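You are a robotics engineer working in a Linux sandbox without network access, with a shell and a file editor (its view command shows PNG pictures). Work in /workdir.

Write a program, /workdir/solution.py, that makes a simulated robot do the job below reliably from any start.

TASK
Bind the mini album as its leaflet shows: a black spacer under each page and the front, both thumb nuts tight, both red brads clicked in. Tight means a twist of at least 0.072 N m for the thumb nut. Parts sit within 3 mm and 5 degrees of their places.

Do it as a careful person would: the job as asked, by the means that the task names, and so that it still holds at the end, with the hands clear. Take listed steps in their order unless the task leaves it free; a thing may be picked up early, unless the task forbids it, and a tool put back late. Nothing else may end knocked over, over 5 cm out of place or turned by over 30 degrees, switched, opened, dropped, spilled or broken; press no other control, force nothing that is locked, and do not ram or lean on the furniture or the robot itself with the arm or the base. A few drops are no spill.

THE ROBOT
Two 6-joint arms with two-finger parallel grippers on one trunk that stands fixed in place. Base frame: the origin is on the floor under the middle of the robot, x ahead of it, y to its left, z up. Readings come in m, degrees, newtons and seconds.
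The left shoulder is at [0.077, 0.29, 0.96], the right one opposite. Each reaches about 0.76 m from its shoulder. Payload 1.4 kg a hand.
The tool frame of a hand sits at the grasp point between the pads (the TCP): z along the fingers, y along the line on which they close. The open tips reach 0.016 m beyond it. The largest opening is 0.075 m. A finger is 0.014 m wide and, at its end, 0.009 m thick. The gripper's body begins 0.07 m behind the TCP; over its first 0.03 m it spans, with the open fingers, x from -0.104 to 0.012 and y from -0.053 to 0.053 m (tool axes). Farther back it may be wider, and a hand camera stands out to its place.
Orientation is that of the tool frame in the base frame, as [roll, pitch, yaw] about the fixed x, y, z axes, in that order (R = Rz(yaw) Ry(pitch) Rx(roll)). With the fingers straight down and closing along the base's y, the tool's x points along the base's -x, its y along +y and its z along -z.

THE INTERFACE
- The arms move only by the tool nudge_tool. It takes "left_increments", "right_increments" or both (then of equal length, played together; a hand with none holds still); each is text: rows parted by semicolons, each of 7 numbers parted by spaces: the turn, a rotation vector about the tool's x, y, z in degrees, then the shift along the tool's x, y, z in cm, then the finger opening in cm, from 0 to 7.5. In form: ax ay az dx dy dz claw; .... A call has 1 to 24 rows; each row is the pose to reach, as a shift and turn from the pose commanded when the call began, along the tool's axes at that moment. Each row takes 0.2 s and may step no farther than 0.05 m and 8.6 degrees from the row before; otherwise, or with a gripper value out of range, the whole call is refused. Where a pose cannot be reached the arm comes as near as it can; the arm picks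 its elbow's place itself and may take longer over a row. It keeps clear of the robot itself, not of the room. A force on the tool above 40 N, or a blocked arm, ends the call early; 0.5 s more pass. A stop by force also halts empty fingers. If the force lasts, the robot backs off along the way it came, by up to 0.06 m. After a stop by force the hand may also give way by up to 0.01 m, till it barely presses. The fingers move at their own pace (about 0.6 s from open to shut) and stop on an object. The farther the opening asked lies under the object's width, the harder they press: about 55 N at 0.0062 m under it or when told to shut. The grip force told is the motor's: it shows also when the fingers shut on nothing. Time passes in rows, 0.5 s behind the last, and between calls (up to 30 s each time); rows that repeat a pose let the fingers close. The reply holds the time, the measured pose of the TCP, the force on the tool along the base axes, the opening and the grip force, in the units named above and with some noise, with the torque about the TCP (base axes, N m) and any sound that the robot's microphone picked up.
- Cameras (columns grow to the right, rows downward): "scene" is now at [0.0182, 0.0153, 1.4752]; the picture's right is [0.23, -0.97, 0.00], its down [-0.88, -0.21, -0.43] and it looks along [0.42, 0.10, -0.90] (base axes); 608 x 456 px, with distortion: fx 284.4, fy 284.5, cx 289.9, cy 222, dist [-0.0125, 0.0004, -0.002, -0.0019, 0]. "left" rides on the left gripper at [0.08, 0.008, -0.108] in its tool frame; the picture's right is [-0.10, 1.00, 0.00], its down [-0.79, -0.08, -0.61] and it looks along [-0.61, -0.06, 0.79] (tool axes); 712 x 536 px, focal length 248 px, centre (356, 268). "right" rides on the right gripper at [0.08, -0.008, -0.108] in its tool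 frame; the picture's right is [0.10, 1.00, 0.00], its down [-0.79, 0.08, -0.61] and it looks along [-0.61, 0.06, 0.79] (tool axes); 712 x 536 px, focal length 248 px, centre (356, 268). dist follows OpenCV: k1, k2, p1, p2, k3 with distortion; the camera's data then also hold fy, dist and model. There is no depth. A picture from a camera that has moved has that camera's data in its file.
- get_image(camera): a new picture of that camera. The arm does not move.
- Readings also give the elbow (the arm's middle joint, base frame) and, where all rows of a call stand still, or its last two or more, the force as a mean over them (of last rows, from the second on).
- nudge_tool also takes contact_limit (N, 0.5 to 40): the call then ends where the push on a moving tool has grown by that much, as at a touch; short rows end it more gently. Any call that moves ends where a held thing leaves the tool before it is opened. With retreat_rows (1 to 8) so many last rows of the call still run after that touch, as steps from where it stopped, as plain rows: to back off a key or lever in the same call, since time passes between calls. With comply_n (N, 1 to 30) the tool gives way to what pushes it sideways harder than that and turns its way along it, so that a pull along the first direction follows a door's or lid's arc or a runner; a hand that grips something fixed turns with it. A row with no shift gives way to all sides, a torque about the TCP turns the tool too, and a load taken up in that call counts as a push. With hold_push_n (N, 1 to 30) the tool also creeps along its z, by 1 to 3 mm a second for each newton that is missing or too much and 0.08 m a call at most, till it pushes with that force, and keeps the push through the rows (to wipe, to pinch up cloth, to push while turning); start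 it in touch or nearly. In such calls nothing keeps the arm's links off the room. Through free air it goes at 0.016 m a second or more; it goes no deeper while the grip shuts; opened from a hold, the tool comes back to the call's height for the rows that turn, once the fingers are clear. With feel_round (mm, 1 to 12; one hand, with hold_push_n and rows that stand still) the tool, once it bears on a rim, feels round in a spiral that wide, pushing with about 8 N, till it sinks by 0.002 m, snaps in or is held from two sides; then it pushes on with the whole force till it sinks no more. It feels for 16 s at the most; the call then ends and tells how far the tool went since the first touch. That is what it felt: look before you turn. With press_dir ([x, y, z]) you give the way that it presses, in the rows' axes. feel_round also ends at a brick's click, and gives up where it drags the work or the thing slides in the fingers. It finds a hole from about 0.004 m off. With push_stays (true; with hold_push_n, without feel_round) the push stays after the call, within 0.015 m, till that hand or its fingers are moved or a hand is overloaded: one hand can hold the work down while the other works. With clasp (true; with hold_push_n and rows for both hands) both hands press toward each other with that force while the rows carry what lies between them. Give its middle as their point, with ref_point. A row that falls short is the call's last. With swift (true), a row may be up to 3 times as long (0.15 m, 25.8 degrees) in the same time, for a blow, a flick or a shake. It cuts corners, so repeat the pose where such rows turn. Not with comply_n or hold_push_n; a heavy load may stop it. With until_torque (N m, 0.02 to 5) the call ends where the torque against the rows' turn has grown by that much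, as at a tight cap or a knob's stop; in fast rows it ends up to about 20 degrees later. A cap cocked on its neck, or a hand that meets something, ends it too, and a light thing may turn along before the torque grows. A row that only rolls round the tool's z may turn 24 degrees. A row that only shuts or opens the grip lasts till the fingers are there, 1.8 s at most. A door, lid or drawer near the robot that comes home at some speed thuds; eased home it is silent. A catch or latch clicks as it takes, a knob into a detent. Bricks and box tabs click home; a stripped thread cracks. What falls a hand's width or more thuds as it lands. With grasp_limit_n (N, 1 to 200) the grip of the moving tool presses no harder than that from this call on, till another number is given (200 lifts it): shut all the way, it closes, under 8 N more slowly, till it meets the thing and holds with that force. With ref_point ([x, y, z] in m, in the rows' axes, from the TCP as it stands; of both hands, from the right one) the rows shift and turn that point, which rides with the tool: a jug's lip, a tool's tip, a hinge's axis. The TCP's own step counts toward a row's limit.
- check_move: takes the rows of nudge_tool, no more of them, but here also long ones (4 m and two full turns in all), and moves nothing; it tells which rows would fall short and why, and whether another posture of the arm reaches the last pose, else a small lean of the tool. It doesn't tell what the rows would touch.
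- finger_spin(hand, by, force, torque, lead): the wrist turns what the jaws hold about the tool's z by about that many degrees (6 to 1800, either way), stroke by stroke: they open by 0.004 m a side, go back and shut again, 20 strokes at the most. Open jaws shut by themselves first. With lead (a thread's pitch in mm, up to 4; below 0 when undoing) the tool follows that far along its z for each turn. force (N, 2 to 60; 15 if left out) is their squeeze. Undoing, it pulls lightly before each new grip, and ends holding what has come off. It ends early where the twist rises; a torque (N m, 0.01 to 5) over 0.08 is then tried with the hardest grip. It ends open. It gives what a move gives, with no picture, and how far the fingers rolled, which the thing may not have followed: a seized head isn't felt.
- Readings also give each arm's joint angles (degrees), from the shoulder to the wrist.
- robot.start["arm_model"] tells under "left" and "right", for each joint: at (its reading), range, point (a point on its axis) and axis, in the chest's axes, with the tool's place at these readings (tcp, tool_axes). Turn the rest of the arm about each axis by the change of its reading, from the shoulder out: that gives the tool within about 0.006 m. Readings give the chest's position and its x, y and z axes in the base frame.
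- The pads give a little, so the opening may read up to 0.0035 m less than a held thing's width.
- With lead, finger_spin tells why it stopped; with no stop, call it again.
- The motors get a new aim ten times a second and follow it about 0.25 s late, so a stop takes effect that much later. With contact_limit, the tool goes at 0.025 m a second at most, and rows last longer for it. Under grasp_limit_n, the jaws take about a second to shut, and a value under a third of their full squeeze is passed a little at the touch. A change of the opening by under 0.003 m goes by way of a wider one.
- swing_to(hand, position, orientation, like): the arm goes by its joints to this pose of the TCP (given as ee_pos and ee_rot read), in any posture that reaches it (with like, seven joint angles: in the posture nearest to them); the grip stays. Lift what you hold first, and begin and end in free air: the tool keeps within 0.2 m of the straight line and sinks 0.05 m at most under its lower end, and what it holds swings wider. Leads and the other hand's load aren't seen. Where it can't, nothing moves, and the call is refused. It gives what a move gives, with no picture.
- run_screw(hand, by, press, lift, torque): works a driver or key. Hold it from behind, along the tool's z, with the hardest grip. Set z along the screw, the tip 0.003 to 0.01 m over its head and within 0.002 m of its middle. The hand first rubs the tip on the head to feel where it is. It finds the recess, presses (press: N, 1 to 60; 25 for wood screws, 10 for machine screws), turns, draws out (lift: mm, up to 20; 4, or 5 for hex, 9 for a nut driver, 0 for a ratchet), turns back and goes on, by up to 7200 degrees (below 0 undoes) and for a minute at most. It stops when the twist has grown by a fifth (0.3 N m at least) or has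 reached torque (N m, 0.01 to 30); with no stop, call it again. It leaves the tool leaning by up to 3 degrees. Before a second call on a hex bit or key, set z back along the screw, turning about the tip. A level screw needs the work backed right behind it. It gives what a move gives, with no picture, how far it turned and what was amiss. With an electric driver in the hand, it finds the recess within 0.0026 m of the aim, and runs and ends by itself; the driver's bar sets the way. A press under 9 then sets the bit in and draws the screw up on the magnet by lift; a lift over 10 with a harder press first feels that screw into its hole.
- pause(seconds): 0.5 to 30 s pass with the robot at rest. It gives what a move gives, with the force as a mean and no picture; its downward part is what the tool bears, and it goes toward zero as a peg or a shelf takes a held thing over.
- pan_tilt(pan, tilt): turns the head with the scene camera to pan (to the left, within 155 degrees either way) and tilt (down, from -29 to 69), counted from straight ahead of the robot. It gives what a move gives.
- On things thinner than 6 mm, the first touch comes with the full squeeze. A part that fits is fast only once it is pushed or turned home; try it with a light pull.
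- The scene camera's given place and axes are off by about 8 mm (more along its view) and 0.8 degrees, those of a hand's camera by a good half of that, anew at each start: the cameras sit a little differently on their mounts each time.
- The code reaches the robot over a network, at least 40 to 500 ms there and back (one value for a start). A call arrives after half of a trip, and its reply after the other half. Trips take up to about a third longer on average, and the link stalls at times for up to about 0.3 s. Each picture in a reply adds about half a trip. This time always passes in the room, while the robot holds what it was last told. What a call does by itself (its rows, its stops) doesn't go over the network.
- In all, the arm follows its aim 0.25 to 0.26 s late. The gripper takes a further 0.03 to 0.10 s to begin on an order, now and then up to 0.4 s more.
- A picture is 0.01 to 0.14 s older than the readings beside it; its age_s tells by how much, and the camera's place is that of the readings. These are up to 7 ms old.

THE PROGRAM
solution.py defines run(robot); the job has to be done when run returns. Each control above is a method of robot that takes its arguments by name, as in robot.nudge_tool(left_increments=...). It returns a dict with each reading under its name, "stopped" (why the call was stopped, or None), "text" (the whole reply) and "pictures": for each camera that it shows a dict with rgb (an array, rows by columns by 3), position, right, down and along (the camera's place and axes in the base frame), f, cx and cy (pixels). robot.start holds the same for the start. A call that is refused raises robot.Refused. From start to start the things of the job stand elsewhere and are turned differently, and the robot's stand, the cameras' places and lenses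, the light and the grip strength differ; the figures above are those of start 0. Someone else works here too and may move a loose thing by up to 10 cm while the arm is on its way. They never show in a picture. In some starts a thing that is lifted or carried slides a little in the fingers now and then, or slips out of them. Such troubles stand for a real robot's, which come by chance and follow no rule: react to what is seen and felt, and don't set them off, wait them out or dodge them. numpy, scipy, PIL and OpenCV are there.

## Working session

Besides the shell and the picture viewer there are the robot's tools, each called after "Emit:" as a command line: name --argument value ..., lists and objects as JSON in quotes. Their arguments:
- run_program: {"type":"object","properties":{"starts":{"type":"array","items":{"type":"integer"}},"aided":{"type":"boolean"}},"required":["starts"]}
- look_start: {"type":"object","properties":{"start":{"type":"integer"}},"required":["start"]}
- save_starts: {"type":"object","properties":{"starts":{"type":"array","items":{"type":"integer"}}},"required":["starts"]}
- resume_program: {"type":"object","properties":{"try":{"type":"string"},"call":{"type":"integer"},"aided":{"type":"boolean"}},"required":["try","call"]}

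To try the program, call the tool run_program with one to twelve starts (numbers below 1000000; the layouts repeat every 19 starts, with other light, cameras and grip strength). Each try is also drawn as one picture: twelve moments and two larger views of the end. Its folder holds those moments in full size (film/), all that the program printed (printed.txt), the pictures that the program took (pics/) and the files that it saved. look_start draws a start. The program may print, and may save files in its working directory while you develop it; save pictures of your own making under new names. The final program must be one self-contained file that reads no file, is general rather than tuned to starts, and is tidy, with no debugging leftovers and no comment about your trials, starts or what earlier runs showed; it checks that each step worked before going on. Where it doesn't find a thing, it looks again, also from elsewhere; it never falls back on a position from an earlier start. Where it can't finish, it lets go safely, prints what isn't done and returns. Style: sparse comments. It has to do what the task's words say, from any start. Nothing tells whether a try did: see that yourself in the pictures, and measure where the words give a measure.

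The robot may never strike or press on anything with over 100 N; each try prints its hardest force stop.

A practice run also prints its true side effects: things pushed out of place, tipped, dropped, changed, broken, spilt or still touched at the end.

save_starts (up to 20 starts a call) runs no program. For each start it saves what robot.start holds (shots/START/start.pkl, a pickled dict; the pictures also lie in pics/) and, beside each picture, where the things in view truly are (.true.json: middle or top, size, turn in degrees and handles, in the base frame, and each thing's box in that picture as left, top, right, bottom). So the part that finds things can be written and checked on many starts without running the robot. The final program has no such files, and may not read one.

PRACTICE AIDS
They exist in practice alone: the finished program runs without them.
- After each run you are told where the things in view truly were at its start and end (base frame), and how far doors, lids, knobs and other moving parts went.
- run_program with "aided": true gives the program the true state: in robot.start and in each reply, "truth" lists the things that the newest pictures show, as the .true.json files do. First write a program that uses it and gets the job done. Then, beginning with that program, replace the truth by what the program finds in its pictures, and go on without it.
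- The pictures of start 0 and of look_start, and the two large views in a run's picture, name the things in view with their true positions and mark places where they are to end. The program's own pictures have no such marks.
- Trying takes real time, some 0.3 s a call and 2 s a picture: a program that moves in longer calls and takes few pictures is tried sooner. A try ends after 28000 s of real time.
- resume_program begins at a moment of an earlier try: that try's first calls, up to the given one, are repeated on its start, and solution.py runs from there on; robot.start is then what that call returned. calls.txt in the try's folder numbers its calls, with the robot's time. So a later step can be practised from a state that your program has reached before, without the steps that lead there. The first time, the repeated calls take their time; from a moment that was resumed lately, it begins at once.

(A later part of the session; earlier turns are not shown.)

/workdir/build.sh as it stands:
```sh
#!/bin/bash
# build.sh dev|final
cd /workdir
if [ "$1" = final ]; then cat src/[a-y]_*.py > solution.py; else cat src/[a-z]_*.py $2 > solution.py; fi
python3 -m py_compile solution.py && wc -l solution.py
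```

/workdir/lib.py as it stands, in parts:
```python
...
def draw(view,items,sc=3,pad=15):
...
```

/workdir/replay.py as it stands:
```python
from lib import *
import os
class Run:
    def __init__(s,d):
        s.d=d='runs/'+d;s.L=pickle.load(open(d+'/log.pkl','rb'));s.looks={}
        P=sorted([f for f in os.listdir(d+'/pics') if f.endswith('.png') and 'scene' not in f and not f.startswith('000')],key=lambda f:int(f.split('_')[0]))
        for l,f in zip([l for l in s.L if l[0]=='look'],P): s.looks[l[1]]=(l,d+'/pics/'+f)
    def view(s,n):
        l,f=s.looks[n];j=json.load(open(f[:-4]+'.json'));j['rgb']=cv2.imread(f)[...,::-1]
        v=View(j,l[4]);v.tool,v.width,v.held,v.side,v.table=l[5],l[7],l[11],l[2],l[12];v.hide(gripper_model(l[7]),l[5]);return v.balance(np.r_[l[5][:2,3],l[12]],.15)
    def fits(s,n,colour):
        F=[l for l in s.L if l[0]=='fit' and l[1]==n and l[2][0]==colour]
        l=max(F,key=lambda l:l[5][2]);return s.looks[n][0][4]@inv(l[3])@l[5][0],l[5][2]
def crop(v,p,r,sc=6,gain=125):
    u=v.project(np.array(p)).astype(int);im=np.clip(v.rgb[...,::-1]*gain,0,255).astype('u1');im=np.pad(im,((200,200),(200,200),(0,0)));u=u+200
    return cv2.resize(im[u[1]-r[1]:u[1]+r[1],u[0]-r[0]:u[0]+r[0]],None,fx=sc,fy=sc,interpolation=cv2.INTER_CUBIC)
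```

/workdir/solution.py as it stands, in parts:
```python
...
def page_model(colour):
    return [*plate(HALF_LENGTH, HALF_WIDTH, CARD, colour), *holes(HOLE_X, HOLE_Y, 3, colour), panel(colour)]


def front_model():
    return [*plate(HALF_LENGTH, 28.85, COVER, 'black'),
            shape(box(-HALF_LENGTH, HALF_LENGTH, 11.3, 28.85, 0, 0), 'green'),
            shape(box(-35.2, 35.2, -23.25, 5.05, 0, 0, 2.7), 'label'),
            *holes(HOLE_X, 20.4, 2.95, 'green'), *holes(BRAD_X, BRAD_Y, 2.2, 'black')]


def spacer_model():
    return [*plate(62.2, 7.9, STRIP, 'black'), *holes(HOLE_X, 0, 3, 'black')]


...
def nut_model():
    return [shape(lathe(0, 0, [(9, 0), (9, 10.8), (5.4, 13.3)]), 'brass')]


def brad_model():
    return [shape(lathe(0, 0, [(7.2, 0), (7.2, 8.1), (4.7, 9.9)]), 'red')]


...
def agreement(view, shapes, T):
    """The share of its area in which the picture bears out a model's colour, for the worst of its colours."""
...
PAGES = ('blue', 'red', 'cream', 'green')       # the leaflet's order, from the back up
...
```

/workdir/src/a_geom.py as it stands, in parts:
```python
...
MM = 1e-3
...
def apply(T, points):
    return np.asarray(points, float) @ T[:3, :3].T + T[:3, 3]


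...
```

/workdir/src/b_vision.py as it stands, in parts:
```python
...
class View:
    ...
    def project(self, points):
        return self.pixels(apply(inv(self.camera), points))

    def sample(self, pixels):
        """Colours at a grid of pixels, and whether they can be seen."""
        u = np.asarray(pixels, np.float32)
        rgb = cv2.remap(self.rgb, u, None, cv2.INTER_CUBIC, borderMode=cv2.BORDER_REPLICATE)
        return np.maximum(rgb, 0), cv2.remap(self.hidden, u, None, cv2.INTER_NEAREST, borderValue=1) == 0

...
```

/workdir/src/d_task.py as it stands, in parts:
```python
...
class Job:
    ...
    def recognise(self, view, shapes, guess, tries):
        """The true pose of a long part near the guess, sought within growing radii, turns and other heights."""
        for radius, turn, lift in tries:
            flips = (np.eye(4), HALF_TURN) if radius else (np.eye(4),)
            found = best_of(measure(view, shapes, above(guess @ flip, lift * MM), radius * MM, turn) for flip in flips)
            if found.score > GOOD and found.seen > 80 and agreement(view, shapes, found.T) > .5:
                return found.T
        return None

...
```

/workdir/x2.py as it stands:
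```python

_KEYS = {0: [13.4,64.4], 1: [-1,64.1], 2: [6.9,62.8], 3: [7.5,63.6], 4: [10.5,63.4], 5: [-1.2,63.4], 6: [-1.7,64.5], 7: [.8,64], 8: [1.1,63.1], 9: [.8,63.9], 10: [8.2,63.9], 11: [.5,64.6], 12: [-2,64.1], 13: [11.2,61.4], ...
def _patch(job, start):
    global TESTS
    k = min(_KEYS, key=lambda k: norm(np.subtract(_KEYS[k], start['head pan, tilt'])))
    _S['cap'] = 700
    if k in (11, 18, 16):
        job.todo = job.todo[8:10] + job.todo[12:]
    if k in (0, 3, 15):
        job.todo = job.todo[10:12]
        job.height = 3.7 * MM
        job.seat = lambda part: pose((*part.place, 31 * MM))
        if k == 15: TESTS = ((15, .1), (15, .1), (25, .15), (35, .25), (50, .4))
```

```bash
cd /workdir && cat > lint.py <<'EOF'
import ast,builtins,sys,symtable
src=open('solution.py').read()
t=symtable.symtable(src,'s','exec')
G={s.get_name() for s in t.get_symbols() if s.is_assigned() or s.is_imported() or s.is_namespace()}|set(dir(builtins))
used=set()
def walk(t):
    for s in t.get_symbols():
        if s.is_global() and s.is_referenced():
            used.add(s.get_name())
            if s.get_name() not in G: print('undefined',s.get_name(),'in',t.get_name())
    for c in t.get_children(): walk(c)
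walk(t)
print('unused globals',[g for g in G-set(dir(builtins))-used if not any(s.get_name()==g and s.is_referenced() for s in t.get_symbols())])
tree=ast.parse(src)
defs={n.name for c in ast.walk(tree) if isinstance(c,ast.ClassDef) for n in c.body if isinstance(n,ast.FunctionDef)}
sets={n.attr for n in ast.walk(tree) if isinstance(n,ast.Attribute) and isinstance(n.ctx,ast.Store)}
gets={n.attr for n in ast.walk(tree) if isinstance(n,ast.Attribute) and isinstance(n.ctx,ast.Load) and isinstance(n.value,ast.Name) and n.value.id in('self','arm','part','sheet','knob','nut','brad','view','other')}
allgets={n.attr for n in ast.walk(tree) if isinstance(n,ast.Attribute) and isinstance(n.ctx,ast.Load)}
print('unknown attrs',gets-defs-sets);print('unused methods',defs-allgets, 'unused attrs', sets-allgets)
EOF
python3 lint.py
cat > an48.py <<'EOF'
from replay import *
import time
for d in ('012_start0','012_start3','012_start7','012_start12','012_start11','012_start18','012_start4','012_start5'):
    R=Run(d);out={}
    for n in R.looks:
        ks={l[2] for l in R.L if l[0]=='fit' and l[1]==n}
        for c,m in ks:
            if c=='walnut': continue
            T,sc=R.fits(n,c)
            if sc<.7: continue
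            v=R.view(n)
            if v.held is not None: continue
            sh=page_model(c) if c in PAGES and m>2 else spacer_model() if c=='black' and m<=4 else front_model() if c=='black' else nut_model() if c=='brass' and m==1 else brad_model() if c=='red' and m==1 else None
            if sh is None: continue
            out.setdefault((c,m),[]).append(round(float(agreement(v,sh,T)),2))
    print(d,out)
EOF
python3 an48.py
```

```text
unused globals ['run', '_time']
unknown attrs {'score'}
unused methods {'__getattr__'} unused attrs set()
012_start0 {('black', 3): [1.0, 1.0, 0.96, 0.97, 0.95, 1.0, 1.0, 0.8, 1.0, 1.0, 0.86, 1.0, 1.0, 1.0, 0.97, 1.0, 1.0, 0.91, 0.98], ('blue', 4): [0.95, 0.94, 0.9, 0.9, 0.9, 0.9], ('red', 4): [0.92, 0.9, 0.9, 0.91, 0.9], ('cream', 4): [1.0, 0.99, 0.97, 0.97, 0.97], ('green', 4): [0.92, 0.82, 0.85, 0.85, 0.84, 0.81, 0.83], ('black', 7): [0.97, 0.95, 0.96], ('brass', 1): [0.93, 0.99, 0.95, 0.94, 0.96, 1.0, 1.0, 1.0, 1.0, 0.91, 0.63, 0.7, 0.67]}
012_start3 {('black', 3): [1.0, 1.0, 0.83, 1.0, 1.0, 0.91, 0.83, 1.0, 1.0, 0.8, 1.0, 1.0, 0.89, 1.0, 1.0, 0.92], ('blue', 4): [0.95, 0.93, 0.94, 0.91, 0.89, 0.9], ('red', 4): [0.94, 0.92, 0.92, 0.91], ('cream', 4): [1.0, 0.99, 0.97], ('green', 4): [0.85, 0.86, 0.92, 0.91, 0.88], ('black', 7): [0.91, 0.88, 0.9], ('brass', 1): [0.84, 1.0, 1.0, 1.0, 1.0, 0.98, 1.0, 1.0, 1.0, 0.83, 1.0, 1.0, 1.0, 1.0, 0.99, 1.0, 1.0, 1.0, 0.94, 0.99]}
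012_start7 {('black', 3): [1.0, 0.99, 0.63, 1.0, 1.0, 0.85, 1.0, 1.0, 0.99, 1.0, 1.0, 1.0, 1.0, 1.0, 0.87, 1.0, 1.0, 0.92], ('blue', 4): [0.95, 0.95, 0.94, 0.92], ('red', 4): [0.93, 0.92, 0.89], ('cream', 4): [0.97, 0.96, 0.95], ('green', 4): [0.84, 0.82, 0.93, 0.91, 0.9], ('black', 7): [0.98, 0.94, 0.98, 0.95, 0.99, 0.94, 0.99, 0.94, 0.98, 0.94, 0.99, 0.94]}
012_start12 {('black', 3): [1.0, 1.0, 0.95, 0.86, 1.0, 1.0, 0.81, 1.0, 1.0, 0.87, 1.0, 1.0, 1.0, 0.98, 1.0, 1.0, 1.0, 0.61], ('blue', 4): [0.95, 0.93, 0.94], ('red', 4): [0.9, 0.89, 0.87], ('cream', 4): [1.0, 0.99, 0.97], ('green', 4): [0.58, 0.56, 0.48, 0.48, 0.45]}
012_start11 {('black', 3): [1.0, 1.0, 0.83], ('black', 7): [0.93, 0.9, 0.86], ('red', 1): [1.0]}
012_start18 {('black', 3): [1.0, 1.0, 0.8], ('black', 7): [1.0, 0.97, 0.85]}
012_start4 {}
012_start5 {('black', 3): [1.0, 1.0, 0.96, 0.98], ('black', 7): [0.99, 0.96, 1.0, 0.96, 0.87], ('red', 1): [0.99, 1.0, 1.0, 1.0]}
```

```bash
cd /workdir && cat > an49.py <<'EOF'
from replay import *
R=Run('012_start12');ims=[]
for n in R.looks:
    ks={l[2] for l in R.L if l[0]=='fit' and l[1]==n}
    if ('green',4) in ks:
        T,sc=R.fits(n,'green');v=R.view(n)
        if v.held is not None: continue
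        rgb,seen=v.sample(v.project(apply(T,np.array([[-50,0,0],[50,0,0],[0,20,0],[0,-8,3.7]])*MM))[None])
        print(n,round(sc,2),agreement(v,page_model('green'),T),rgb[0].ravel(),seen)
        ims.append(cv2.resize(draw(v,[(page_model('green'),T)]),(500,350)))
cv2.imwrite('v/a.png',np.hstack(ims[:3]))
EOF
python3 an49.py
```

```text
94 0.78 0.5764150943396227 [0.86 0.86 0.86 0.35 0.34 0.32 0.27 0.55 0.47 1.02 1.02 1.01] [[ True False  True  True]]
95 0.81 0.561198738170347 [0.26 0.24 0.27 0.34 0.32 0.36 0.36 0.72 0.6  1.64 1.62 1.69] [[ True  True  True  True]]
96 0.84 0.4817357868717385 [0.21 0.2  0.23 0.24 0.23 0.25 0.2  0.43 0.35 1.24 1.22 1.16] [[ True  True  True  True]]
97 0.82 0.47514419115627576 [0.21 0.19 0.22 0.18 0.17 0.18 0.2  0.41 0.34 1.02 1.   0.95] [[ True  True  True  True]]
106 0.8 0.44630595990112604 [0.32 0.31 0.34 0.2  0.19 0.21 0.34 0.69 0.58 1.33 1.31 1.26] [[ True  True  True  True]]
```

View /workdir/v/a.png

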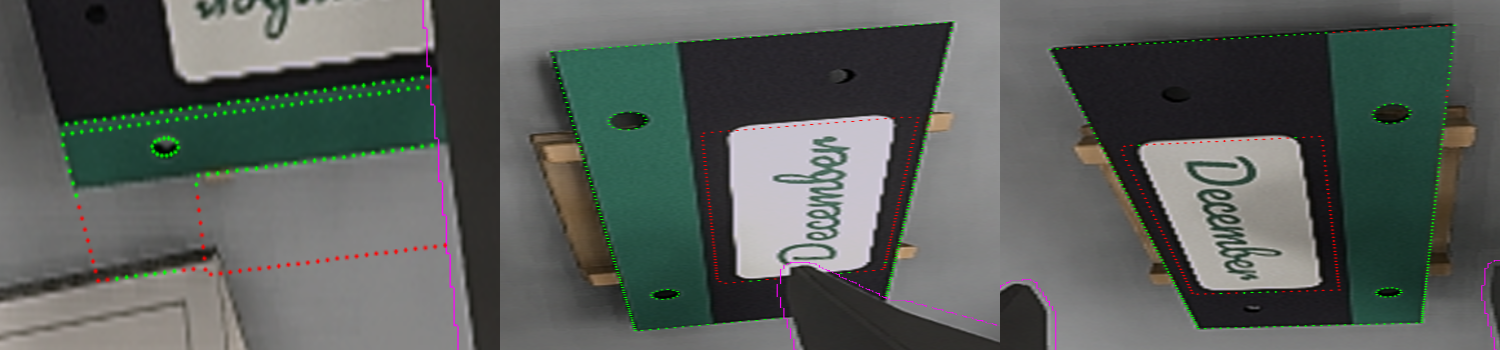

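```bash
cd /workdir && sed -i 's/agreement(view, shapes, found.T) > .5:/agreement(view, shapes, found.T) > .6:/' src/d_task.py && ./build.sh dev x2.py
```

```text
1588 solution.py
```

Emit:
run_program --starts '[0,3,15,11,18,16,1,2,6,8,10,13]'

```text
start 0: the program ran to its end; ended at 163 s after 101 calls; force stops 5, the hardest at 54 N; side effects: album leaflet is still touched; picture: runs/013_start0/film.png
truly, at the start (base frame, m): spacer strip middle [0.412, 0.16, 0.76], turned 38.0 degrees; album page middle [0.259, 0.115, 0.761], turned -143.0 degrees; spacer strip middle [0.441, 0.123, 0.76], turned 38.0 degrees; album page middle [0.59, -0.182, 0.761], turned 58.0 degrees; spacer strip middle [0.47, 0.086, 0.76], turned 38.0 degrees; album page middle [0.514, -0.134, 0.761], turned 58.0 degrees; spacer strip middle [0.498, 0.049, 0.76], turned 38.0 degrees; album page middle [0.206, 0.188, 0.761], turned -143.0 degrees; spacer strip middle [0.527, 0.012, 0.76], turned 38.0 degrees; album front middle [0.328, 0.275, 0.759], turned -45.0 degrees; thumb nut middle [0.578, -0.046, 0.752], turned -148.0 degrees; berry brad middle [0.624, -0.009, 0.757], turned -148.0 degrees; thumb nut middle [0.683, -0.138, 0.752], turned -134.0 degrees; berry brad middle [0.65, -0.052, 0.757], turned -148.0 degrees; page rest middle [0.233, 0.152, 0.751], turned -53.0 degrees; album back middle [0.377, -0.026, 0.778], turned -45.0 degrees
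truly, at the end (base frame, m): spacer strip middle [0.412, 0.16, 0.76], turned 38.0 degrees; album page middle [0.259, 0.115, 0.761], turned -143.0 degrees; spacer strip middle [0.441, 0.123, 0.76], turned 38.0 degrees; album page middle [0.59, -0.182, 0.761], turned 58.0 degrees; spacer strip middle [0.47, 0.086, 0.76], turned 38.0 degrees; album page middle [0.514, -0.134, 0.761], turned 58.0 degrees; spacer strip middle [0.498, 0.049, 0.76], turned 38.0 degrees; album page middle [0.206, 0.188, 0.761], turned -143.0 degrees; spacer strip middle [0.527, 0.012, 0.76], turned 38.0 degrees; album front middle [0.328, 0.275, 0.759], turned -45.0 degrees; thumb nut middle [0.578, -0.046, 0.752], turned -148.0 degrees; berry brad middle [0.624, -0.009, 0.757], turned -148.0 degrees; thumb nut middle [0.372, -0.032, 0.771], turned -134.0 degrees; berry brad middle [0.65, -0.052, 0.757], turned -148.0 degrees; mini album leaflet middle [0.627, 0.243, 0.891], turned -45.0 degrees; spacer rest middle [0.47, 0.086, 0.751], turned -52.0 degrees
truly, parts that move: red gift box right lid wing turns from 90 (shut) to 0 (open) degrees: 0 at the start, 0 to 0 on the way, 0 at the end; red gift box right inner wall turns from 90 (shut) to 0 (open) degrees: 0 at the start, 0 to 0 on the way, 0 at the end; red gift box right back ear turns from 90 (shut) to 0 (open) degrees: 0 at the start, 0 to 0 on the way, 0 at the end
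the nut lies out of reach
the nut lies out of reach
the nut lies out of reach
the left arm was stopped: stopped in row 7 (left hand): the force on the tool passed its limit at 54 N (the readings are from after the stop); the commanded pose is now the measured one
the left arm was stopped: stopped in row 5 (left hand): the force on the tool passed its limit at 45 N (the readings are from after the stop); the commanded pose is now the measured one
the left arm was stopped: stopped in row 5 (left hand): the force on the tool passed its limit at 47 N (the readings are from after the stop); the commanded pose is now the measured one
the left arm was stopped: stopped in row 5 (left hand): the force on the tool passed its limit at 44 N (the readings are from after the stop); the commanded pose is now the measured one
the left arm was stopped: stopped in row 5 (left hand): the force on the tool passed its limit at 42 N (the readings are from after the stop); the commanded pose is now the measured one
Traceback (most recent call last):
  File "solution.py", line 1572, in run
    job.work()
    ~~~~~~~~^^
  File "solution.py", line 1412, in work
    self.fit_part(part)
    ~~~~~~~~~~~~~^^^^^^
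  File "solution.py", line 1400, in fit_part
    raise Trouble('the %s is not fitted' % part.name)
<run_path>.Trouble: the nut is not fitted

start 3: the program ran to its end; ended at 705 s after 334 calls; force stops 0; side effects: album nut1 is still touched; picture: runs/013_start3/film.png
truly, at the start (base frame, m): spacer strip middle [0.411, 0.158, 0.76], turned 40.0 degrees; album page middle [0.268, 0.111, 0.761], turned -138.0 degrees; spacer strip middle [0.441, 0.122, 0.76], turned 40.0 degrees; album page middle [0.556, -0.195, 0.761], turned 50.0 degrees; spacer strip middle [0.471, 0.086, 0.76], turned 40.0 degrees; album page middle [0.487, -0.137, 0.761], turned 50.0 degrees; spacer strip middle [0.501, 0.05, 0.76], turned 40.0 degrees; album page middle [0.208, 0.178, 0.761], turned -138.0 degrees; spacer strip middle [0.532, 0.014, 0.76], turned 40.0 degrees; album front middle [0.3, 0.264, 0.759], turned -51.0 degrees; thumb nut middle [0.592, -0.1, 0.752], turned -112.0 degrees; berry brad middle [0.637, -0.021, 0.757], turned -139.0 degrees; thumb nut middle [0.652, -0.123, 0.752], turned -115.0 degrees; berry brad middle [0.67, -0.059, 0.757], turned -139.0 degrees; page rest middle [0.238, 0.144, 0.751], turned -48.0 degrees; cover rest middle [0.3, 0.264, 0.751], turned 39.0 degrees
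truly, at the end (base frame, m): spacer strip middle [0.411, 0.158, 0.76], turned 40.0 degrees; album page middle [0.265, 0.114, 0.761], turned -132.0 degrees; spacer strip middle [0.441, 0.122, 0.76], turned 40.0 degrees; album page middle [0.556, -0.195, 0.761], turned 50.0 degrees; spacer strip middle [0.471, 0.086, 0.76], turned 40.0 degrees; album page middle [0.487, -0.137, 0.761], turned 50.0 degrees; spacer strip middle [0.501, 0.05, 0.76], turned 40.0 degrees; album page middle [0.208, 0.178, 0.761], turned -138.0 degrees; spacer strip middle [0.532, 0.014, 0.76], turned 40.0 degrees; album front middle [0.3, 0.264, 0.759], turned -51.0 degrees; thumb nut middle [0.424, -0.043, 0.806], turned -13.0 degrees; thumb nut middle [0.323, 0.12, 0.754], turned 103.0 degrees; album back middle [0.378, -0.026, 0.778], turned -45.0 degrees; spacer rest middle [0.471, 0.086, 0.751], turned -50.0 degrees; page rest middle [0.522, -0.166, 0.751], turned -40.0 degrees; red gift box right lid wing middle [0.205, 0.432, 0.746], turned to 0.0 degrees (shut 90.0, open 0.0)
truly, parts that move: red gift box right lid wing turns from 90 (shut) to 0 (open) degrees: 0 at the start, 0 to 0 on the way, 0 at the end; red gift box right back ear turns from 90 (shut) to 0 (open) degrees: 0 at the start, 0 to 0 on the way, 0 at the end
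cap; left 1

start 15: the program ran to its end; ended at 295 s after 168 calls; force stops 0; side effects: none; picture: runs/013_start15/film.png
truly, at the start (base frame, m): spacer strip middle [0.407, 0.148, 0.76], turned 49.0 degrees; album page middle [0.271, 0.14, 0.761], turned -133.0 degrees; spacer strip middle [0.442, 0.117, 0.76], turned 49.0 degrees; album page middle [0.594, -0.196, 0.761], turned 41.0 degrees; spacer strip middle [0.477, 0.086, 0.76], turned 49.0 degrees; album page middle [0.534, -0.128, 0.761], turned 41.0 degrees; spacer strip middle [0.512, 0.055, 0.76], turned 49.0 degrees; album page middle [0.205, 0.202, 0.761], turned -133.0 degrees; spacer strip middle [0.548, 0.024, 0.76], turned 49.0 degrees; album front middle [0.326, 0.277, 0.759], turned -48.0 degrees; thumb nut middle [0.598, -0.027, 0.752], turned -140.0 degrees; berry brad middle [0.662, -0.107, 0.757], turned -116.0 degrees; thumb nut middle [0.616, -0.067, 0.752], turned -106.0 degrees; berry brad middle [0.707, -0.129, 0.757], turned -116.0 degrees; page rest middle [0.238, 0.171, 0.751], turned -43.0 degrees; cover rest middle [0.326, 0.277, 0.751], turned 42.0 degrees
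truly, at the end (base frame, m): spacer strip middle [0.407, 0.148, 0.76], turned 49.0 degrees; album page middle [0.271, 0.14, 0.761], turned -133.0 degrees; spacer strip middle [0.442, 0.117, 0.76], turned 49.0 degrees; album page middle [0.594, -0.196, 0.761], turned 41.0 degrees; spacer strip middle [0.477, 0.086, 0.76], turned 49.0 degrees; album page middle [0.534, -0.128, 0.761], turned 41.0 degrees; spacer strip middle [0.512, 0.055, 0.76], turned 49.0 degrees; album page middle [0.205, 0.202, 0.761], turned -133.0 degrees; spacer strip middle [0.548, 0.024, 0.76], turned 49.0 degrees; album front middle [0.326, 0.277, 0.759], turned -48.0 degrees; thumb nut middle [0.598, -0.027, 0.752], turned -140.0 degrees; berry brad middle [0.662, -0.107, 0.757], turned -116.0 degrees; thumb nut middle [0.37, -0.032, 0.771], turned -107.0 degrees; berry brad middle [0.707, -0.129, 0.757], turned -116.0 degrees; cover rest middle [0.326, 0.277, 0.751], turned 42.0 degrees; spacer rest middle [0.477, 0.086, 0.751], turned -41.0 degrees
truly, parts that move: red gift box right lid wing turns from 90 (shut) to 0 (open) degrees: 0 at the start, 0 to 0 on the way, 0 at the end; red gift box right inner wall turns from 90 (shut) to 0 (open) degrees: 0 at the start, 0 to 0 on the way, 0 at the end
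the nut lies out of reach
the nut lies out of reach
the nut lies out of reach
Traceback (most recent call last):
  File "solution.py", line 1572, in run
    job.work()
    ~~~~~~~~^^
  File "solution.py", line 1412, in work
    self.fit_part(part)
    ~~~~~~~~~~~~~^^^^^^
  File "solution.py", line 1400, in fit_part
    raise Trouble('the %s is not fitted' % part.name)
<run_path>.Trouble: the nut is not fitted

start 11: the program ran to its end; ended at 588 s after 275 calls; force stops 0; side effects: none; picture: runs/013_start11/film.png
truly, at the start (base frame, m): spacer strip middle [0.419, 0.136, 0.76], turned 44.0 degrees; album page middle [0.252, 0.111, 0.761], turned -153.0 degrees; spacer strip middle [0.451, 0.102, 0.76], turned 44.0 degrees; album page middle [0.595, -0.194, 0.761], turned 43.0 degrees; spacer strip middle [0.484, 0.068, 0.76], turned 44.0 degrees; album page middle [0.534, -0.128, 0.761], turned 43.0 degrees; spacer strip middle [0.516, 0.034, 0.76], turned 44.0 degrees; album page middle [0.21, 0.191, 0.761], turned -153.0 degrees; spacer strip middle [0.548, 0.0, 0.76], turned 44.0 degrees; album front middle [0.332, 0.254, 0.759], turned -50.0 degrees; thumb nut middle [0.618, -0.07, 0.752], turned -150.0 degrees; berry brad middle [0.698, -0.014, 0.757], turned -128.0 degrees; thumb nut middle [0.622, 0.015, 0.752], turned -125.0 degrees; berry brad middle [0.737, -0.045, 0.757], turned -128.0 degrees; cover rest middle [0.332, 0.254, 0.751], turned 40.0 degrees; album back middle [0.377, -0.026, 0.778], turned -45.0 degrees
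truly, at the end (base frame, m): spacer strip middle [0.392, -0.011, 0.765], turned -45.0 degrees; album page middle [0.252, 0.111, 0.761], turned -153.0 degrees; spacer strip middle [0.451, 0.102, 0.76], turned 44.0 degrees; album page middle [0.595, -0.194, 0.761], turned 43.0 degrees; spacer strip middle [0.484, 0.068, 0.76], turned 44.0 degrees; album page middle [0.534, -0.128, 0.761], turned 43.0 degrees; spacer strip middle [0.516, 0.034, 0.76], turned 44.0 degrees; album page middle [0.21, 0.191, 0.761], turned -153.0 degrees; spacer strip middle [0.548, 0.0, 0.76], turned 44.0 degrees; album front middle [0.377, -0.026, 0.767], turned -44.0 degrees; thumb nut middle [0.618, -0.07, 0.752], turned -150.0 degrees; berry brad middle [0.669, -0.028, 0.763], turned -130.0 degrees; thumb nut middle [0.622, 0.015, 0.752], turned -125.0 degrees; mini album leaflet middle [0.59, 0.234, 0.878], turned -48.0 degrees; cover rest middle [0.332, 0.254, 0.751], turned 40.0 degrees; spacer rest middle [0.484, 0.068, 0.751], turned -46.0 degrees
truly, parts that move: red gift box right lid wing turns from 90 (shut) to 0 (open) degrees: 0 at the start, 0 to 0 on the way, 0 at the end; red gift box right inner wall turns from 90 (shut) to 0 (open) degrees: 0 at the start, 0 to 0 on the way, 0 at the end; red gift box lid turns from 90 (shut) to 0 (open) degrees: -0 at the start, -0 to -0 on the way, -0 at the end
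a move was refused: row 1 steps farther than a row can; nothing moved
Traceback (most recent call last):
  File "solution.py", line 1572, in run
    job.work()
    ~~~~~~~~^^
  File "solution.py", line 1412, in work
    self.fit_part(part)
    ~~~~~~~~~~~~~^^^^^^
  File "solution.py", line 1400, in fit_part
    raise Trouble('the %s is not fitted' % part.name)
<run_path>.Trouble: the brad is not fitted

start 18: the program ran to its end; ended at 687 s after 316 calls; force stops 0; side effects: none; picture: runs/013_start18/film.png
truly, at the start (base frame, m): spacer strip middle [0.416, 0.146, 0.76], turned 45.0 degrees; album page middle [0.276, 0.138, 0.761], turned -129.0 degrees; spacer strip middle [0.45, 0.113, 0.76], turned 45.0 degrees; album page middle [0.602, -0.198, 0.761], turned 45.0 degrees; spacer strip middle [0.483, 0.08, 0.76], turned 45.0 degrees; album page middle [0.539, -0.134, 0.761], turned 45.0 degrees; spacer strip middle [0.516, 0.047, 0.76], turned 45.0 degrees; album page middle [0.206, 0.195, 0.761], turned -129.0 degrees; spacer strip middle [0.549, 0.013, 0.76], turned 45.0 degrees; album front middle [0.361, 0.24, 0.759], turned -53.0 degrees; thumb nut middle [0.574, -0.035, 0.752], turned -139.0 degrees; berry brad middle [0.675, -0.018, 0.757], turned -109.0 degrees; thumb nut middle [0.625, -0.064, 0.752], turned -159.0 degrees; berry brad middle [0.722, -0.034, 0.757], turned -109.0 degrees; album back middle [0.377, -0.026, 0.778], turned -45.0 degrees; page rest middle [0.241, 0.166, 0.751], turned -39.0 degrees
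truly, at the end (base frame, m): album page middle [0.276, 0.138, 0.761], turned -129.0 degrees; spacer strip middle [0.45, 0.113, 0.76], turned 45.0 degrees; album page middle [0.602, -0.198, 0.761], turned 45.0 degrees; spacer strip middle [0.483, 0.08, 0.76], turned 45.0 degrees; album page middle [0.539, -0.134, 0.761], turned 45.0 degrees; spacer strip middle [0.516, 0.047, 0.76], turned 45.0 degrees; album page middle [0.206, 0.195, 0.761], turned -129.0 degrees; spacer strip middle [0.549, 0.013, 0.76], turned 45.0 degrees; album front middle [0.693, -0.007, 0.76], turned -17.0 degrees; thumb nut middle [0.574, -0.035, 0.752], turned -139.0 degrees; berry brad middle [0.643, -0.004, 0.769], turned -107.0 degrees; thumb nut middle [0.625, -0.064, 0.752], turned -159.0 degrees; berry brad middle [0.667, -0.04, 0.757], turned -135.0 degrees; mini album leaflet middle [0.586, 0.247, 0.878], turned -45.0 degrees; cover rest middle [0.361, 0.24, 0.751], turned 37.0 degrees; spacer rest middle [0.483, 0.08, 0.751], turned -45.0 degrees
truly, parts that move: red gift box right lid wing turns from 90 (shut) to 0 (open) degrees: 0 at the start, 0 to 0 on the way, 0 at the end; red gift box right back ear turns from 90 (shut) to 0 (open) degrees: 0 at the start, 0 to 0 on the way, 0 at the end; red gift box right inner wall turns from 90 (shut) to 0 (open) degrees: 0 at the start, 0 to 0 on the way, 0 at the end; red gift box right wall top turns from 90 (shut) to 0 (open) degrees: -0 at the start, -0 to -0 on the way, -0 at the end; red gift box lid turns from 90 (shut) to 0 (open) degrees: -0 at the start, -0 to -0 on the way, -0 at the end
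the left arm was stopped: stopped in row 8 (left hand): the arm was blocked (hand on something outside); the commanded pose is now the measured one
Traceback (most recent call last):
  File "solution.py", line 1572, in run
    job.work()
    ~~~~~~~~^^
  File "solution.py", line 1412, in work
    self.fit_part(part)
    ~~~~~~~~~~~~~^^^^^^
  File "solution.py", line 1400, in fit_part
    raise Trouble('the %s is not fitted' % part.name)
<run_path>.Trouble: the brad is not fitted

start 16: the program ran to its end; ended at 641 s after 320 calls; force stops 0; side effects: none; picture: runs/013_start16/film.png
truly, at the start (base frame, m): spacer strip middle [0.408, 0.158, 0.76], turned 44.0 degrees; album page middle [0.274, 0.091, 0.761], turned -135.0 degrees; spacer strip middle [0.441, 0.124, 0.76], turned 44.0 degrees; album page middle [0.593, -0.202, 0.761], turned 57.0 degrees; spacer strip middle [0.473, 0.09, 0.76], turned 44.0 degrees; album page middle [0.518, -0.152, 0.761], turned 57.0 degrees; spacer strip middle [0.505, 0.056, 0.76], turned 44.0 degrees; album page middle [0.21, 0.155, 0.761], turned -135.0 degrees; spacer strip middle [0.538, 0.022, 0.76], turned 44.0 degrees; album front middle [0.324, 0.258, 0.759], turned -64.0 degrees; thumb nut middle [0.504, -0.064, 0.752], turned -137.0 degrees; berry brad middle [0.642, -0.012, 0.757], turned -149.0 degrees; thumb nut middle [0.584, -0.074, 0.752], turned -105.0 degrees; berry brad middle [0.667, -0.055, 0.757], turned -149.0 degrees; album back middle [0.377, -0.026, 0.778], turned -45.0 degrees; page rest middle [0.242, 0.123, 0.751], turned -45.0 degrees
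truly, at the end (base frame, m): spacer strip middle [0.408, 0.158, 0.76], turned 44.0 degrees; album page middle [0.274, 0.091, 0.761], turned -135.0 degrees; spacer strip middle [0.393, -0.004, 0.765], turned -44.0 degrees; album page middle [0.593, -0.202, 0.761], turned 57.0 degrees; spacer strip middle [0.473, 0.09, 0.76], turned 44.0 degrees; album page middle [0.518, -0.152, 0.761], turned 57.0 degrees; spacer strip middle [0.505, 0.056, 0.76], turned 44.0 degrees; album page middle [0.21, 0.155, 0.761], turned -135.0 degrees; spacer strip middle [0.538, 0.022, 0.76], turned 44.0 degrees; album front middle [0.689, -0.029, 0.757], turned -39.0 degrees; thumb nut middle [0.504, -0.064, 0.752], turned -137.0 degrees; berry brad middle [0.642, -0.009, 0.763], turned -154.0 degrees; thumb nut middle [0.584, -0.074, 0.752], turned -105.0 degrees; berry brad middle [0.661, -0.054, 0.758], turned -143.0 degrees; cover rest middle [0.324, 0.258, 0.751], turned 26.0 degrees; mini album leaflet middle [0.623, 0.206, 0.878], turned -44.0 degrees
truly, parts that move: red gift box right lid wing turns from 90 (shut) to 0 (open) degrees: 0 at the start, 0 to 0 on the way, 0 at the end; red gift box right back ear turns from 90 (shut) to 0 (open) degrees: 0 at the start, 0 to 0 on the way, 0 at the end; red gift box right inner wall turns from 90 (shut) to 0 (open) degrees: 0 at the start, 0 to 0 on the way, 0 at the end; red gift box right wall top turns from 90 (shut) to 0 (open) degrees: -0 at the start, -0 to -0 on the way, -0 at the end
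the left arm was stopped: stopped in row 8 (left hand): the arm was blocked (hand on something outside); the commanded pose is now the measured one
the left arm was stopped: stopped in row 8 (left hand): the arm was blocked; the commanded pose is now the measured one
Traceback (most recent call last):
  File "solution.py", line 1572, in run
    job.work()
    ~~~~~~~~^^
  File "solution.py", line 1412, in work
    self.fit_part(part)
    ~~~~~~~~~~~~~^^^^^^
  File "solution.py", line 1400, in fit_part
    raise Trouble('the %s is not fitted' % part.name)
<run_path>.Trouble: the brad is not fitted

start 1: the program ran to its end; ended at 43 s after 14 calls; force stops 0; side effects: none; picture: runs/013_start1/film.png
truly, at the start (base frame, m): spacer strip middle [0.414, 0.131, 0.76], turned 45.0 degrees; album page middle [0.276, 0.109, 0.761], turned -144.0 degrees; spacer strip middle [0.447, 0.098, 0.76], turned 45.0 degrees; album page middle [0.59, -0.218, 0.761], turned 53.0 degrees; spacer strip middle [0.481, 0.065, 0.76], turned 45.0 degrees; album page middle [0.518, -0.164, 0.761], turned 53.0 degrees; spacer strip middle [0.514, 0.031, 0.76], turned 45.0 degrees; album page middle [0.223, 0.181, 0.761], turned -144.0 degrees; spacer strip middle [0.547, -0.002, 0.76], turned 45.0 degrees; album front middle [0.321, 0.259, 0.759], turned -38.0 degrees; thumb nut middle [0.599, -0.039, 0.752], turned -105.0 degrees; berry brad middle [0.634, -0.072, 0.757], turned -131.0 degrees; thumb nut middle [0.59, -0.096, 0.752], turned -135.0 degrees; berry brad middle [0.671, -0.105, 0.757], turned -131.0 degrees; page rest middle [0.249, 0.145, 0.751], turned -54.0 degrees; album back middle [0.377, -0.026, 0.778], turned -45.0 degrees
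truly, at the end (base frame, m): spacer strip middle [0.414, 0.131, 0.76], turned 45.0 degrees; album page middle [0.276, 0.109, 0.761], turned -144.0 degrees; spacer strip middle [0.447, 0.098, 0.76], turned 45.0 degrees; album page middle [0.59, -0.218, 0.761], turned 53.0 degrees; spacer strip middle [0.481, 0.065, 0.76], turned 45.0 degrees; album page middle [0.518, -0.164, 0.761], turned 53.0 degrees; spacer strip middle [0.514, 0.031, 0.76], turned 45.0 degrees; album page middle [0.223, 0.181, 0.761], turned -144.0 degrees; spacer strip middle [0.547, -0.002, 0.76], turned 45.0 degrees; album front middle [0.321, 0.259, 0.759], turned -38.0 degrees; album back middle [0.377, -0.026, 0.778], turned -45.0 degrees; spacer rest middle [0.481, 0.065, 0.751], turned -45.0 degrees; page rest middle [0.249, 0.145, 0.751], turned -54.0 degrees; page rest middle [0.554, -0.191, 0.751], turned -37.0 degrees; cover rest middle [0.321, 0.259, 0.751], turned 52.0 degrees; mini album leaflet middle [0.627, 0.193, 0.878], turned -46.0 degrees
truly, parts that move: red gift box right lid wing turns from 90 (shut) to 0 (open) degrees: 0 at the start, 0 to 0 on the way, 0 at the end
^^^^^^^^^^^^^^^^^^^^^^^^^^^^^^^^^^^^^^^^^^^
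  File "solution.py", line 1497, in f
    try: r = f0(self, *a, **k)
             ~~^^^^^^^^^^^^^^^
  File "solution.py", line 626, in go
    goal, short = self.angles(target), np.zeros(6)
                  ~~~~~~~~~~~^^^^^^^^
  File "solution.py", line 622, in angles
    raise Trouble('a pose is out of reach')
<run_path>.Trouble: a pose is out of reach

start 2: the program ran to its end; ended at 701 s after 320 calls; force stops 0; side effects: album green is still touched; picture: runs/013_start2/film.png
truly, at the start (base frame, m): spacer strip middle [0.404, 0.128, 0.76], turned 45.0 degrees; album page middle [0.282, 0.093, 0.761], turned -135.0 degrees; spacer strip middle [0.437, 0.095, 0.76], turned 45.0 degrees; album page middle [0.585, -0.208, 0.761], turned 52.0 degrees; spacer strip middle [0.47, 0.062, 0.76], turned 45.0 degrees; album page middle [0.514, -0.153, 0.761], turned 52.0 degrees; spacer strip middle [0.504, 0.029, 0.76], turned 45.0 degrees; album page middle [0.219, 0.157, 0.761], turned -135.0 degrees; spacer strip middle [0.537, -0.004, 0.76], turned 45.0 degrees; album front middle [0.327, 0.229, 0.759], turned -29.0 degrees; thumb nut middle [0.619, -0.065, 0.752], turned -148.0 degrees; berry brad middle [0.635, -0.006, 0.757], turned -140.0 degrees; thumb nut middle [0.646, -0.097, 0.752], turned -113.0 degrees; berry brad middle [0.667, -0.044, 0.757], turned -140.0 degrees; page rest middle [0.25, 0.125, 0.751], turned -45.0 degrees; cover rest middle [0.327, 0.229, 0.751], turned 61.0 degrees
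truly, at the end (base frame, m): spacer strip middle [0.404, 0.128, 0.76], turned 45.0 degrees; album page middle [0.376, -0.027, 0.767], turned -45.0 degrees; spacer strip middle [0.391, -0.012, 0.78], turned 135.0 degrees; album page middle [0.376, -0.026, 0.772], turned -45.0 degrees; spacer strip middle [0.391, -0.012, 0.774], turned -45.0 degrees; album page middle [0.376, -0.027, 0.778], turned -45.0 degrees; spacer strip middle [0.391, -0.012, 0.768], turned 135.0 degrees; album page middle [0.28, 0.091, 0.822], turned -134.0 degrees; spacer strip middle [0.391, -0.012, 0.762], turned 135.0 degrees; album front middle [0.327, 0.229, 0.759], turned -29.0 degrees; thumb nut middle [0.619, -0.065, 0.752], turned -148.0 degrees; berry brad middle [0.635, -0.006, 0.757], turned -140.0 degrees; thumb nut middle [0.646, -0.097, 0.752], turned -113.0 degrees; berry brad middle [0.667, -0.044, 0.757], turned -140.0 degrees; page rest middle [0.249, 0.127, 0.751], turned -45.0 degrees; cover rest middle [0.327, 0.229, 0.751], turned 61.0 degrees
truly, parts that move: red gift box right lid wing turns from 90 (shut) to 0 (open) degrees: 0 at the start, 0 to 0 on the way, 0 at the end; red gift box right inner wall turns from 90 (shut) to 0 (open) degrees: 0 at the start, 0 to 0 on the way, 0 at the end; red gift box right outer wall turns from 90 (shut) to 0 (open) degrees: -0 at the start, -0 to -0 on the way, -0 at the end; red gift box right wall top turns from 90 (shut) to 0 (open) degrees: -0 at the start, -0 to -0 on the way, -0 at the end
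the blue does not go down the posts
cap; left 7

start 6: the program ran to its end; ended at 704 s after 298 calls; force stops 0; side effects: album green is still touched; picture: runs/013_start6/film.png
truly, at the start (base frame, m): spacer strip middle [0.42, 0.136, 0.76], turned 45.0 degrees; album page middle [0.266, 0.115, 0.761], turned -136.0 degrees; spacer strip middle [0.453, 0.103, 0.76], turned 45.0 degrees; album page middle [0.572, -0.21, 0.761], turned 42.0 degrees; spacer strip middle [0.487, 0.07, 0.76], turned 45.0 degrees; album page middle [0.512, -0.143, 0.761], turned 42.0 degrees; spacer strip middle [0.52, 0.036, 0.76], turned 45.0 degrees; album page middle [0.203, 0.18, 0.761], turned -136.0 degrees; spacer strip middle [0.553, 0.003, 0.76], turned 45.0 degrees; album front middle [0.343, 0.235, 0.759], turned -54.0 degrees; thumb nut middle [0.599, -0.056, 0.752], turned -131.0 degrees; berry brad middle [0.619, -0.106, 0.757], turned -119.0 degrees; thumb nut middle [0.626, 0.015, 0.752], turned -122.0 degrees; berry brad middle [0.662, -0.131, 0.757], turned -119.0 degrees; cover rest middle [0.343, 0.235, 0.751], turned 36.0 degrees; album back middle [0.377, -0.026, 0.778], turned -45.0 degrees
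truly, at the end (base frame, m): spacer strip middle [0.42, 0.136, 0.76], turned 45.0 degrees; album page middle [0.376, -0.026, 0.767], turned -45.0 degrees; spacer strip middle [0.391, -0.011, 0.78], turned -44.0 degrees; album page middle [0.376, -0.026, 0.772], turned -45.0 degrees; spacer strip middle [0.391, -0.011, 0.774], turned -45.0 degrees; album page middle [0.377, -0.026, 0.778], turned -45.0 degrees; spacer strip middle [0.39, -0.012, 0.768], turned -45.0 degrees; album page middle [0.379, -0.026, 0.802], turned -45.0 degrees; spacer strip middle [0.391, -0.012, 0.762], turned -45.0 degrees; album front middle [0.343, 0.235, 0.759], turned -54.0 degrees; thumb nut middle [0.599, -0.056, 0.752], turned -131.0 degrees; thumb nut middle [0.626, 0.015, 0.752], turned -122.0 degrees; album back middle [0.377, -0.026, 0.778], turned -45.0 degrees; spacer rest middle [0.487, 0.07, 0.751], turned -45.0 degrees; page rest middle [0.234, 0.147, 0.751], turned -46.0 degrees; page rest middle [0.542, -0.176, 0.751], turned -48.0 degrees
truly, parts that move: red gift box right lid wing turns from 90 (shut) to 0 (open) degrees: 0 at the start, 0 to 0 on the way, 0 at the end; red gift box lid turns from 90 (shut) to 0 (open) degrees: -0 at the start, -0 to -0 on the way, -0 at the end
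cap; left 7

start 8: the program ran to its end; ended at 705 s after 323 calls; force stops 0; side effects: album green is still touched; picture: runs/013_start8/film.png
truly, at the start (base frame, m): spacer strip middle [0.428, 0.125, 0.76], turned 45.0 degrees; album page middle [0.272, 0.127, 0.761], turned -137.0 degrees; spacer strip middle [0.461, 0.092, 0.76], turned 45.0 degrees; album page middle [0.572, -0.208, 0.761], turned 45.0 degrees; spacer strip middle [0.495, 0.059, 0.76], turned 45.0 degrees; album page middle [0.509, -0.144, 0.761], turned 45.0 degrees; spacer strip middle [0.528, 0.026, 0.76], turned 45.0 degrees; album page middle [0.211, 0.193, 0.761], turned -137.0 degrees; spacer strip middle [0.561, -0.008, 0.76], turned 45.0 degrees; album front middle [0.36, 0.218, 0.759], turned -37.0 degrees; thumb nut middle [0.599, -0.069, 0.752], turned -115.0 degrees; berry brad middle [0.656, -0.053, 0.757], turned -129.0 degrees; thumb nut middle [0.664, -0.159, 0.752], turned -146.0 degrees; berry brad middle [0.694, -0.085, 0.757], turned -129.0 degrees; page rest middle [0.242, 0.16, 0.751], turned -47.0 degrees; cover rest middle [0.36, 0.218, 0.751], turned 53.0 degrees
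truly, at the end (base frame, m): spacer strip middle [0.428, 0.125, 0.76], turned 45.0 degrees; album page middle [0.377, -0.027, 0.767], turned -45.0 degrees; spacer strip middle [0.391, -0.012, 0.78], turned -45.0 degrees; album page middle [0.378, -0.027, 0.772], turned -44.0 degrees; spacer strip middle [0.391, -0.012, 0.774], turned -45.0 degrees; album page middle [0.376, -0.027, 0.778], turned -45.0 degrees; spacer strip middle [0.392, -0.012, 0.768], turned -45.0 degrees; album page middle [0.377, -0.028, 0.795], turned -45.0 degrees; spacer strip middle [0.391, -0.013, 0.762], turned -45.0 degrees; album front middle [0.36, 0.218, 0.759], turned -36.0 degrees; thumb nut middle [0.599, -0.069, 0.752], turned -115.0 degrees; berry brad middle [0.656, -0.053, 0.757], turned -129.0 degrees; thumb nut middle [0.664, -0.159, 0.752], turned -146.0 degrees; berry brad middle [0.694, -0.085, 0.757], turned -129.0 degrees; album back middle [0.377, -0.027, 0.778], turned -45.0 degrees; spacer rest middle [0.495, 0.059, 0.751], turned -45.0 degrees
truly, parts that move: red gift box right lid wing turns from 90 (shut) to 0 (open) degrees: 0 at the start, 0 to 0 on the way, 0 at the end; red gift box right inner wall turns from 90 (shut) to 0 (open) degrees: 0 at the start, 0 to 0 on the way, 0 at the end; red gift box lid turns from 90 (shut) to 0 (open) degrees: -0 at the start, -0 to -0 on the way, -0 at the end
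cap; left 7

start 10: the program ran to its end; ended at 703 s after 298 calls; force stops 0; side effects: album green is still touched; picture: runs/013_start10/film.png
truly, at the start (base frame, m): spacer strip middle [0.419, 0.139, 0.76], turned 46.0 degrees; album page middle [0.272, 0.096, 0.761], turned -131.0 degrees; spacer strip middle [0.453, 0.107, 0.76], turned 46.0 degrees; album page middle [0.58, -0.195, 0.761], turned 60.0 degrees; spacer strip middle [0.486, 0.074, 0.76], turned 46.0 degrees; album page middle [0.502, -0.15, 0.761], turned 60.0 degrees; spacer strip middle [0.52, 0.041, 0.76], turned 46.0 degrees; album page middle [0.205, 0.155, 0.761], turned -131.0 degrees; spacer strip middle [0.553, 0.008, 0.76], turned 46.0 degrees; album front middle [0.334, 0.24, 0.759], turned -71.0 degrees; thumb nut middle [0.572, -0.059, 0.752], turned -159.0 degrees; berry brad middle [0.611, -0.017, 0.757], turned -118.0 degrees; thumb nut middle [0.666, -0.131, 0.752], turned -109.0 degrees; berry brad middle [0.656, -0.04, 0.757], turned -118.0 degrees; page rest middle [0.238, 0.125, 0.751], turned -41.0 degrees; cover rest middle [0.334, 0.24, 0.751], turned 19.0 degrees
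truly, at the end (base frame, m): spacer strip middle [0.419, 0.139, 0.76], turned 46.0 degrees; album page middle [0.376, -0.027, 0.767], turned -45.0 degrees; spacer strip middle [0.391, -0.012, 0.78], turned -45.0 degrees; album page middle [0.376, -0.027, 0.772], turned -45.0 degrees; spacer strip middle [0.391, -0.012, 0.774], turned -45.0 degrees; album page middle [0.376, -0.027, 0.778], turned -45.0 degrees; spacer strip middle [0.391, -0.012, 0.768], turned -45.0 degrees; album page middle [0.377, -0.028, 0.796], turned -45.0 degrees; spacer strip middle [0.391, -0.012, 0.762], turned -45.0 degrees; album front middle [0.334, 0.24, 0.759], turned -71.0 degrees; thumb nut middle [0.572, -0.059, 0.752], turned -159.0 degrees; berry brad middle [0.611, -0.017, 0.757], turned -118.0 degrees; thumb nut middle [0.666, -0.131, 0.752], turned -109.0 degrees; berry brad middle [0.656, -0.04, 0.757], turned -118.0 degrees; album back middle [0.377, -0.027, 0.778], turned -45.0 degrees; spacer rest middle [0.486, 0.074, 0.751], turned -44.0 degrees
truly, parts that move: red gift box right lid wing turns from 90 (shut) to 0 (open) degrees: 0 at the start, 0 to 0 on the way, 0 at the end; red gift box right inner wall turns from 90 (shut) to 0 (open) degrees: 0 at the start, 0 to 0 on the way, 0 at the end
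cap; left 7

start 13: the program ran to its end; ended at 705 s after 338 calls; force stops 0; side effects: album spacer1 is still touched; picture: runs/013_start13/film.png
truly, at the start (base frame, m): spacer strip middle [0.432, 0.13, 0.76], turned 46.0 degrees; album page middle [0.29, 0.128, 0.761], turned -134.0 degrees; spacer strip middle [0.466, 0.098, 0.76], turned 46.0 degrees; album page middle [0.557, -0.209, 0.761], turned 39.0 degrees; spacer strip middle [0.5, 0.065, 0.76], turned 46.0 degrees; album page middle [0.501, -0.139, 0.761], turned 39.0 degrees; spacer strip middle [0.533, 0.032, 0.76], turned 46.0 degrees; album page middle [0.225, 0.19, 0.761], turned -134.0 degrees; spacer strip middle [0.567, 0.0, 0.76], turned 46.0 degrees; album front middle [0.319, 0.278, 0.759], turned -54.0 degrees; thumb nut middle [0.6, -0.106, 0.752], turned -142.0 degrees; berry brad middle [0.645, -0.053, 0.757], turned -129.0 degrees; thumb nut middle [0.67, -0.162, 0.752], turned -112.0 degrees; berry brad middle [0.683, -0.084, 0.757], turned -129.0 degrees; page rest middle [0.258, 0.159, 0.751], turned -44.0 degrees; album back middle [0.377, -0.026, 0.778], turned -45.0 degrees
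truly, at the end (base frame, m): spacer strip middle [0.392, -0.013, 0.794], turned -45.0 degrees; album page middle [0.377, -0.026, 0.767], turned -45.0 degrees; spacer strip middle [0.392, -0.012, 0.779], turned -45.0 degrees; album page middle [0.377, -0.027, 0.772], turned -45.0 degrees; spacer strip middle [0.393, -0.012, 0.773], turned -45.0 degrees; album page middle [0.378, -0.026, 0.778], turned -45.0 degrees; spacer strip middle [0.391, -0.012, 0.768], turned -45.0 degrees; album page middle [0.377, -0.026, 0.784], turned -46.0 degrees; spacer strip middle [0.391, -0.012, 0.762], turned -45.0 degrees; album front middle [0.319, 0.278, 0.759], turned -54.0 degrees; berry brad middle [0.645, -0.053, 0.757], turned -129.0 degrees; thumb nut middle [0.67, -0.162, 0.752], turned -112.0 degrees; berry brad middle [0.683, -0.084, 0.757], turned -129.0 degrees; album back middle [0.377, -0.026, 0.778], turned -45.0 degrees; spacer rest middle [0.499, 0.065, 0.751], turned -44.0 degrees; page rest middle [0.258, 0.159, 0.751], turned -44.0 degrees
truly, parts that move: red gift box right lid wing turns from 90 (shut) to 0 (open) degrees: 0 at the start, 0 to 0 on the way, 0 at the end; red gift box right inner wall turns from 90 (shut) to 0 (open) degrees: 0 at the start, 0 to 0 on the way, 0 at the end; red gift box lid turns from 90 (shut) to 0 (open) degrees: -0 at the start, -0 to -0 on the way, -0 at the end; red gift box tuck flap turns from 90 (shut) to 0 (open) degrees: -0 at the start, -0 to -0 on the way, -0 at the end; red gift box right wall top turns from 90 (shut) to 0 (open) degrees: -0 at the start, -0 to -0 on the way, -0 at the end
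cap; left 6
```

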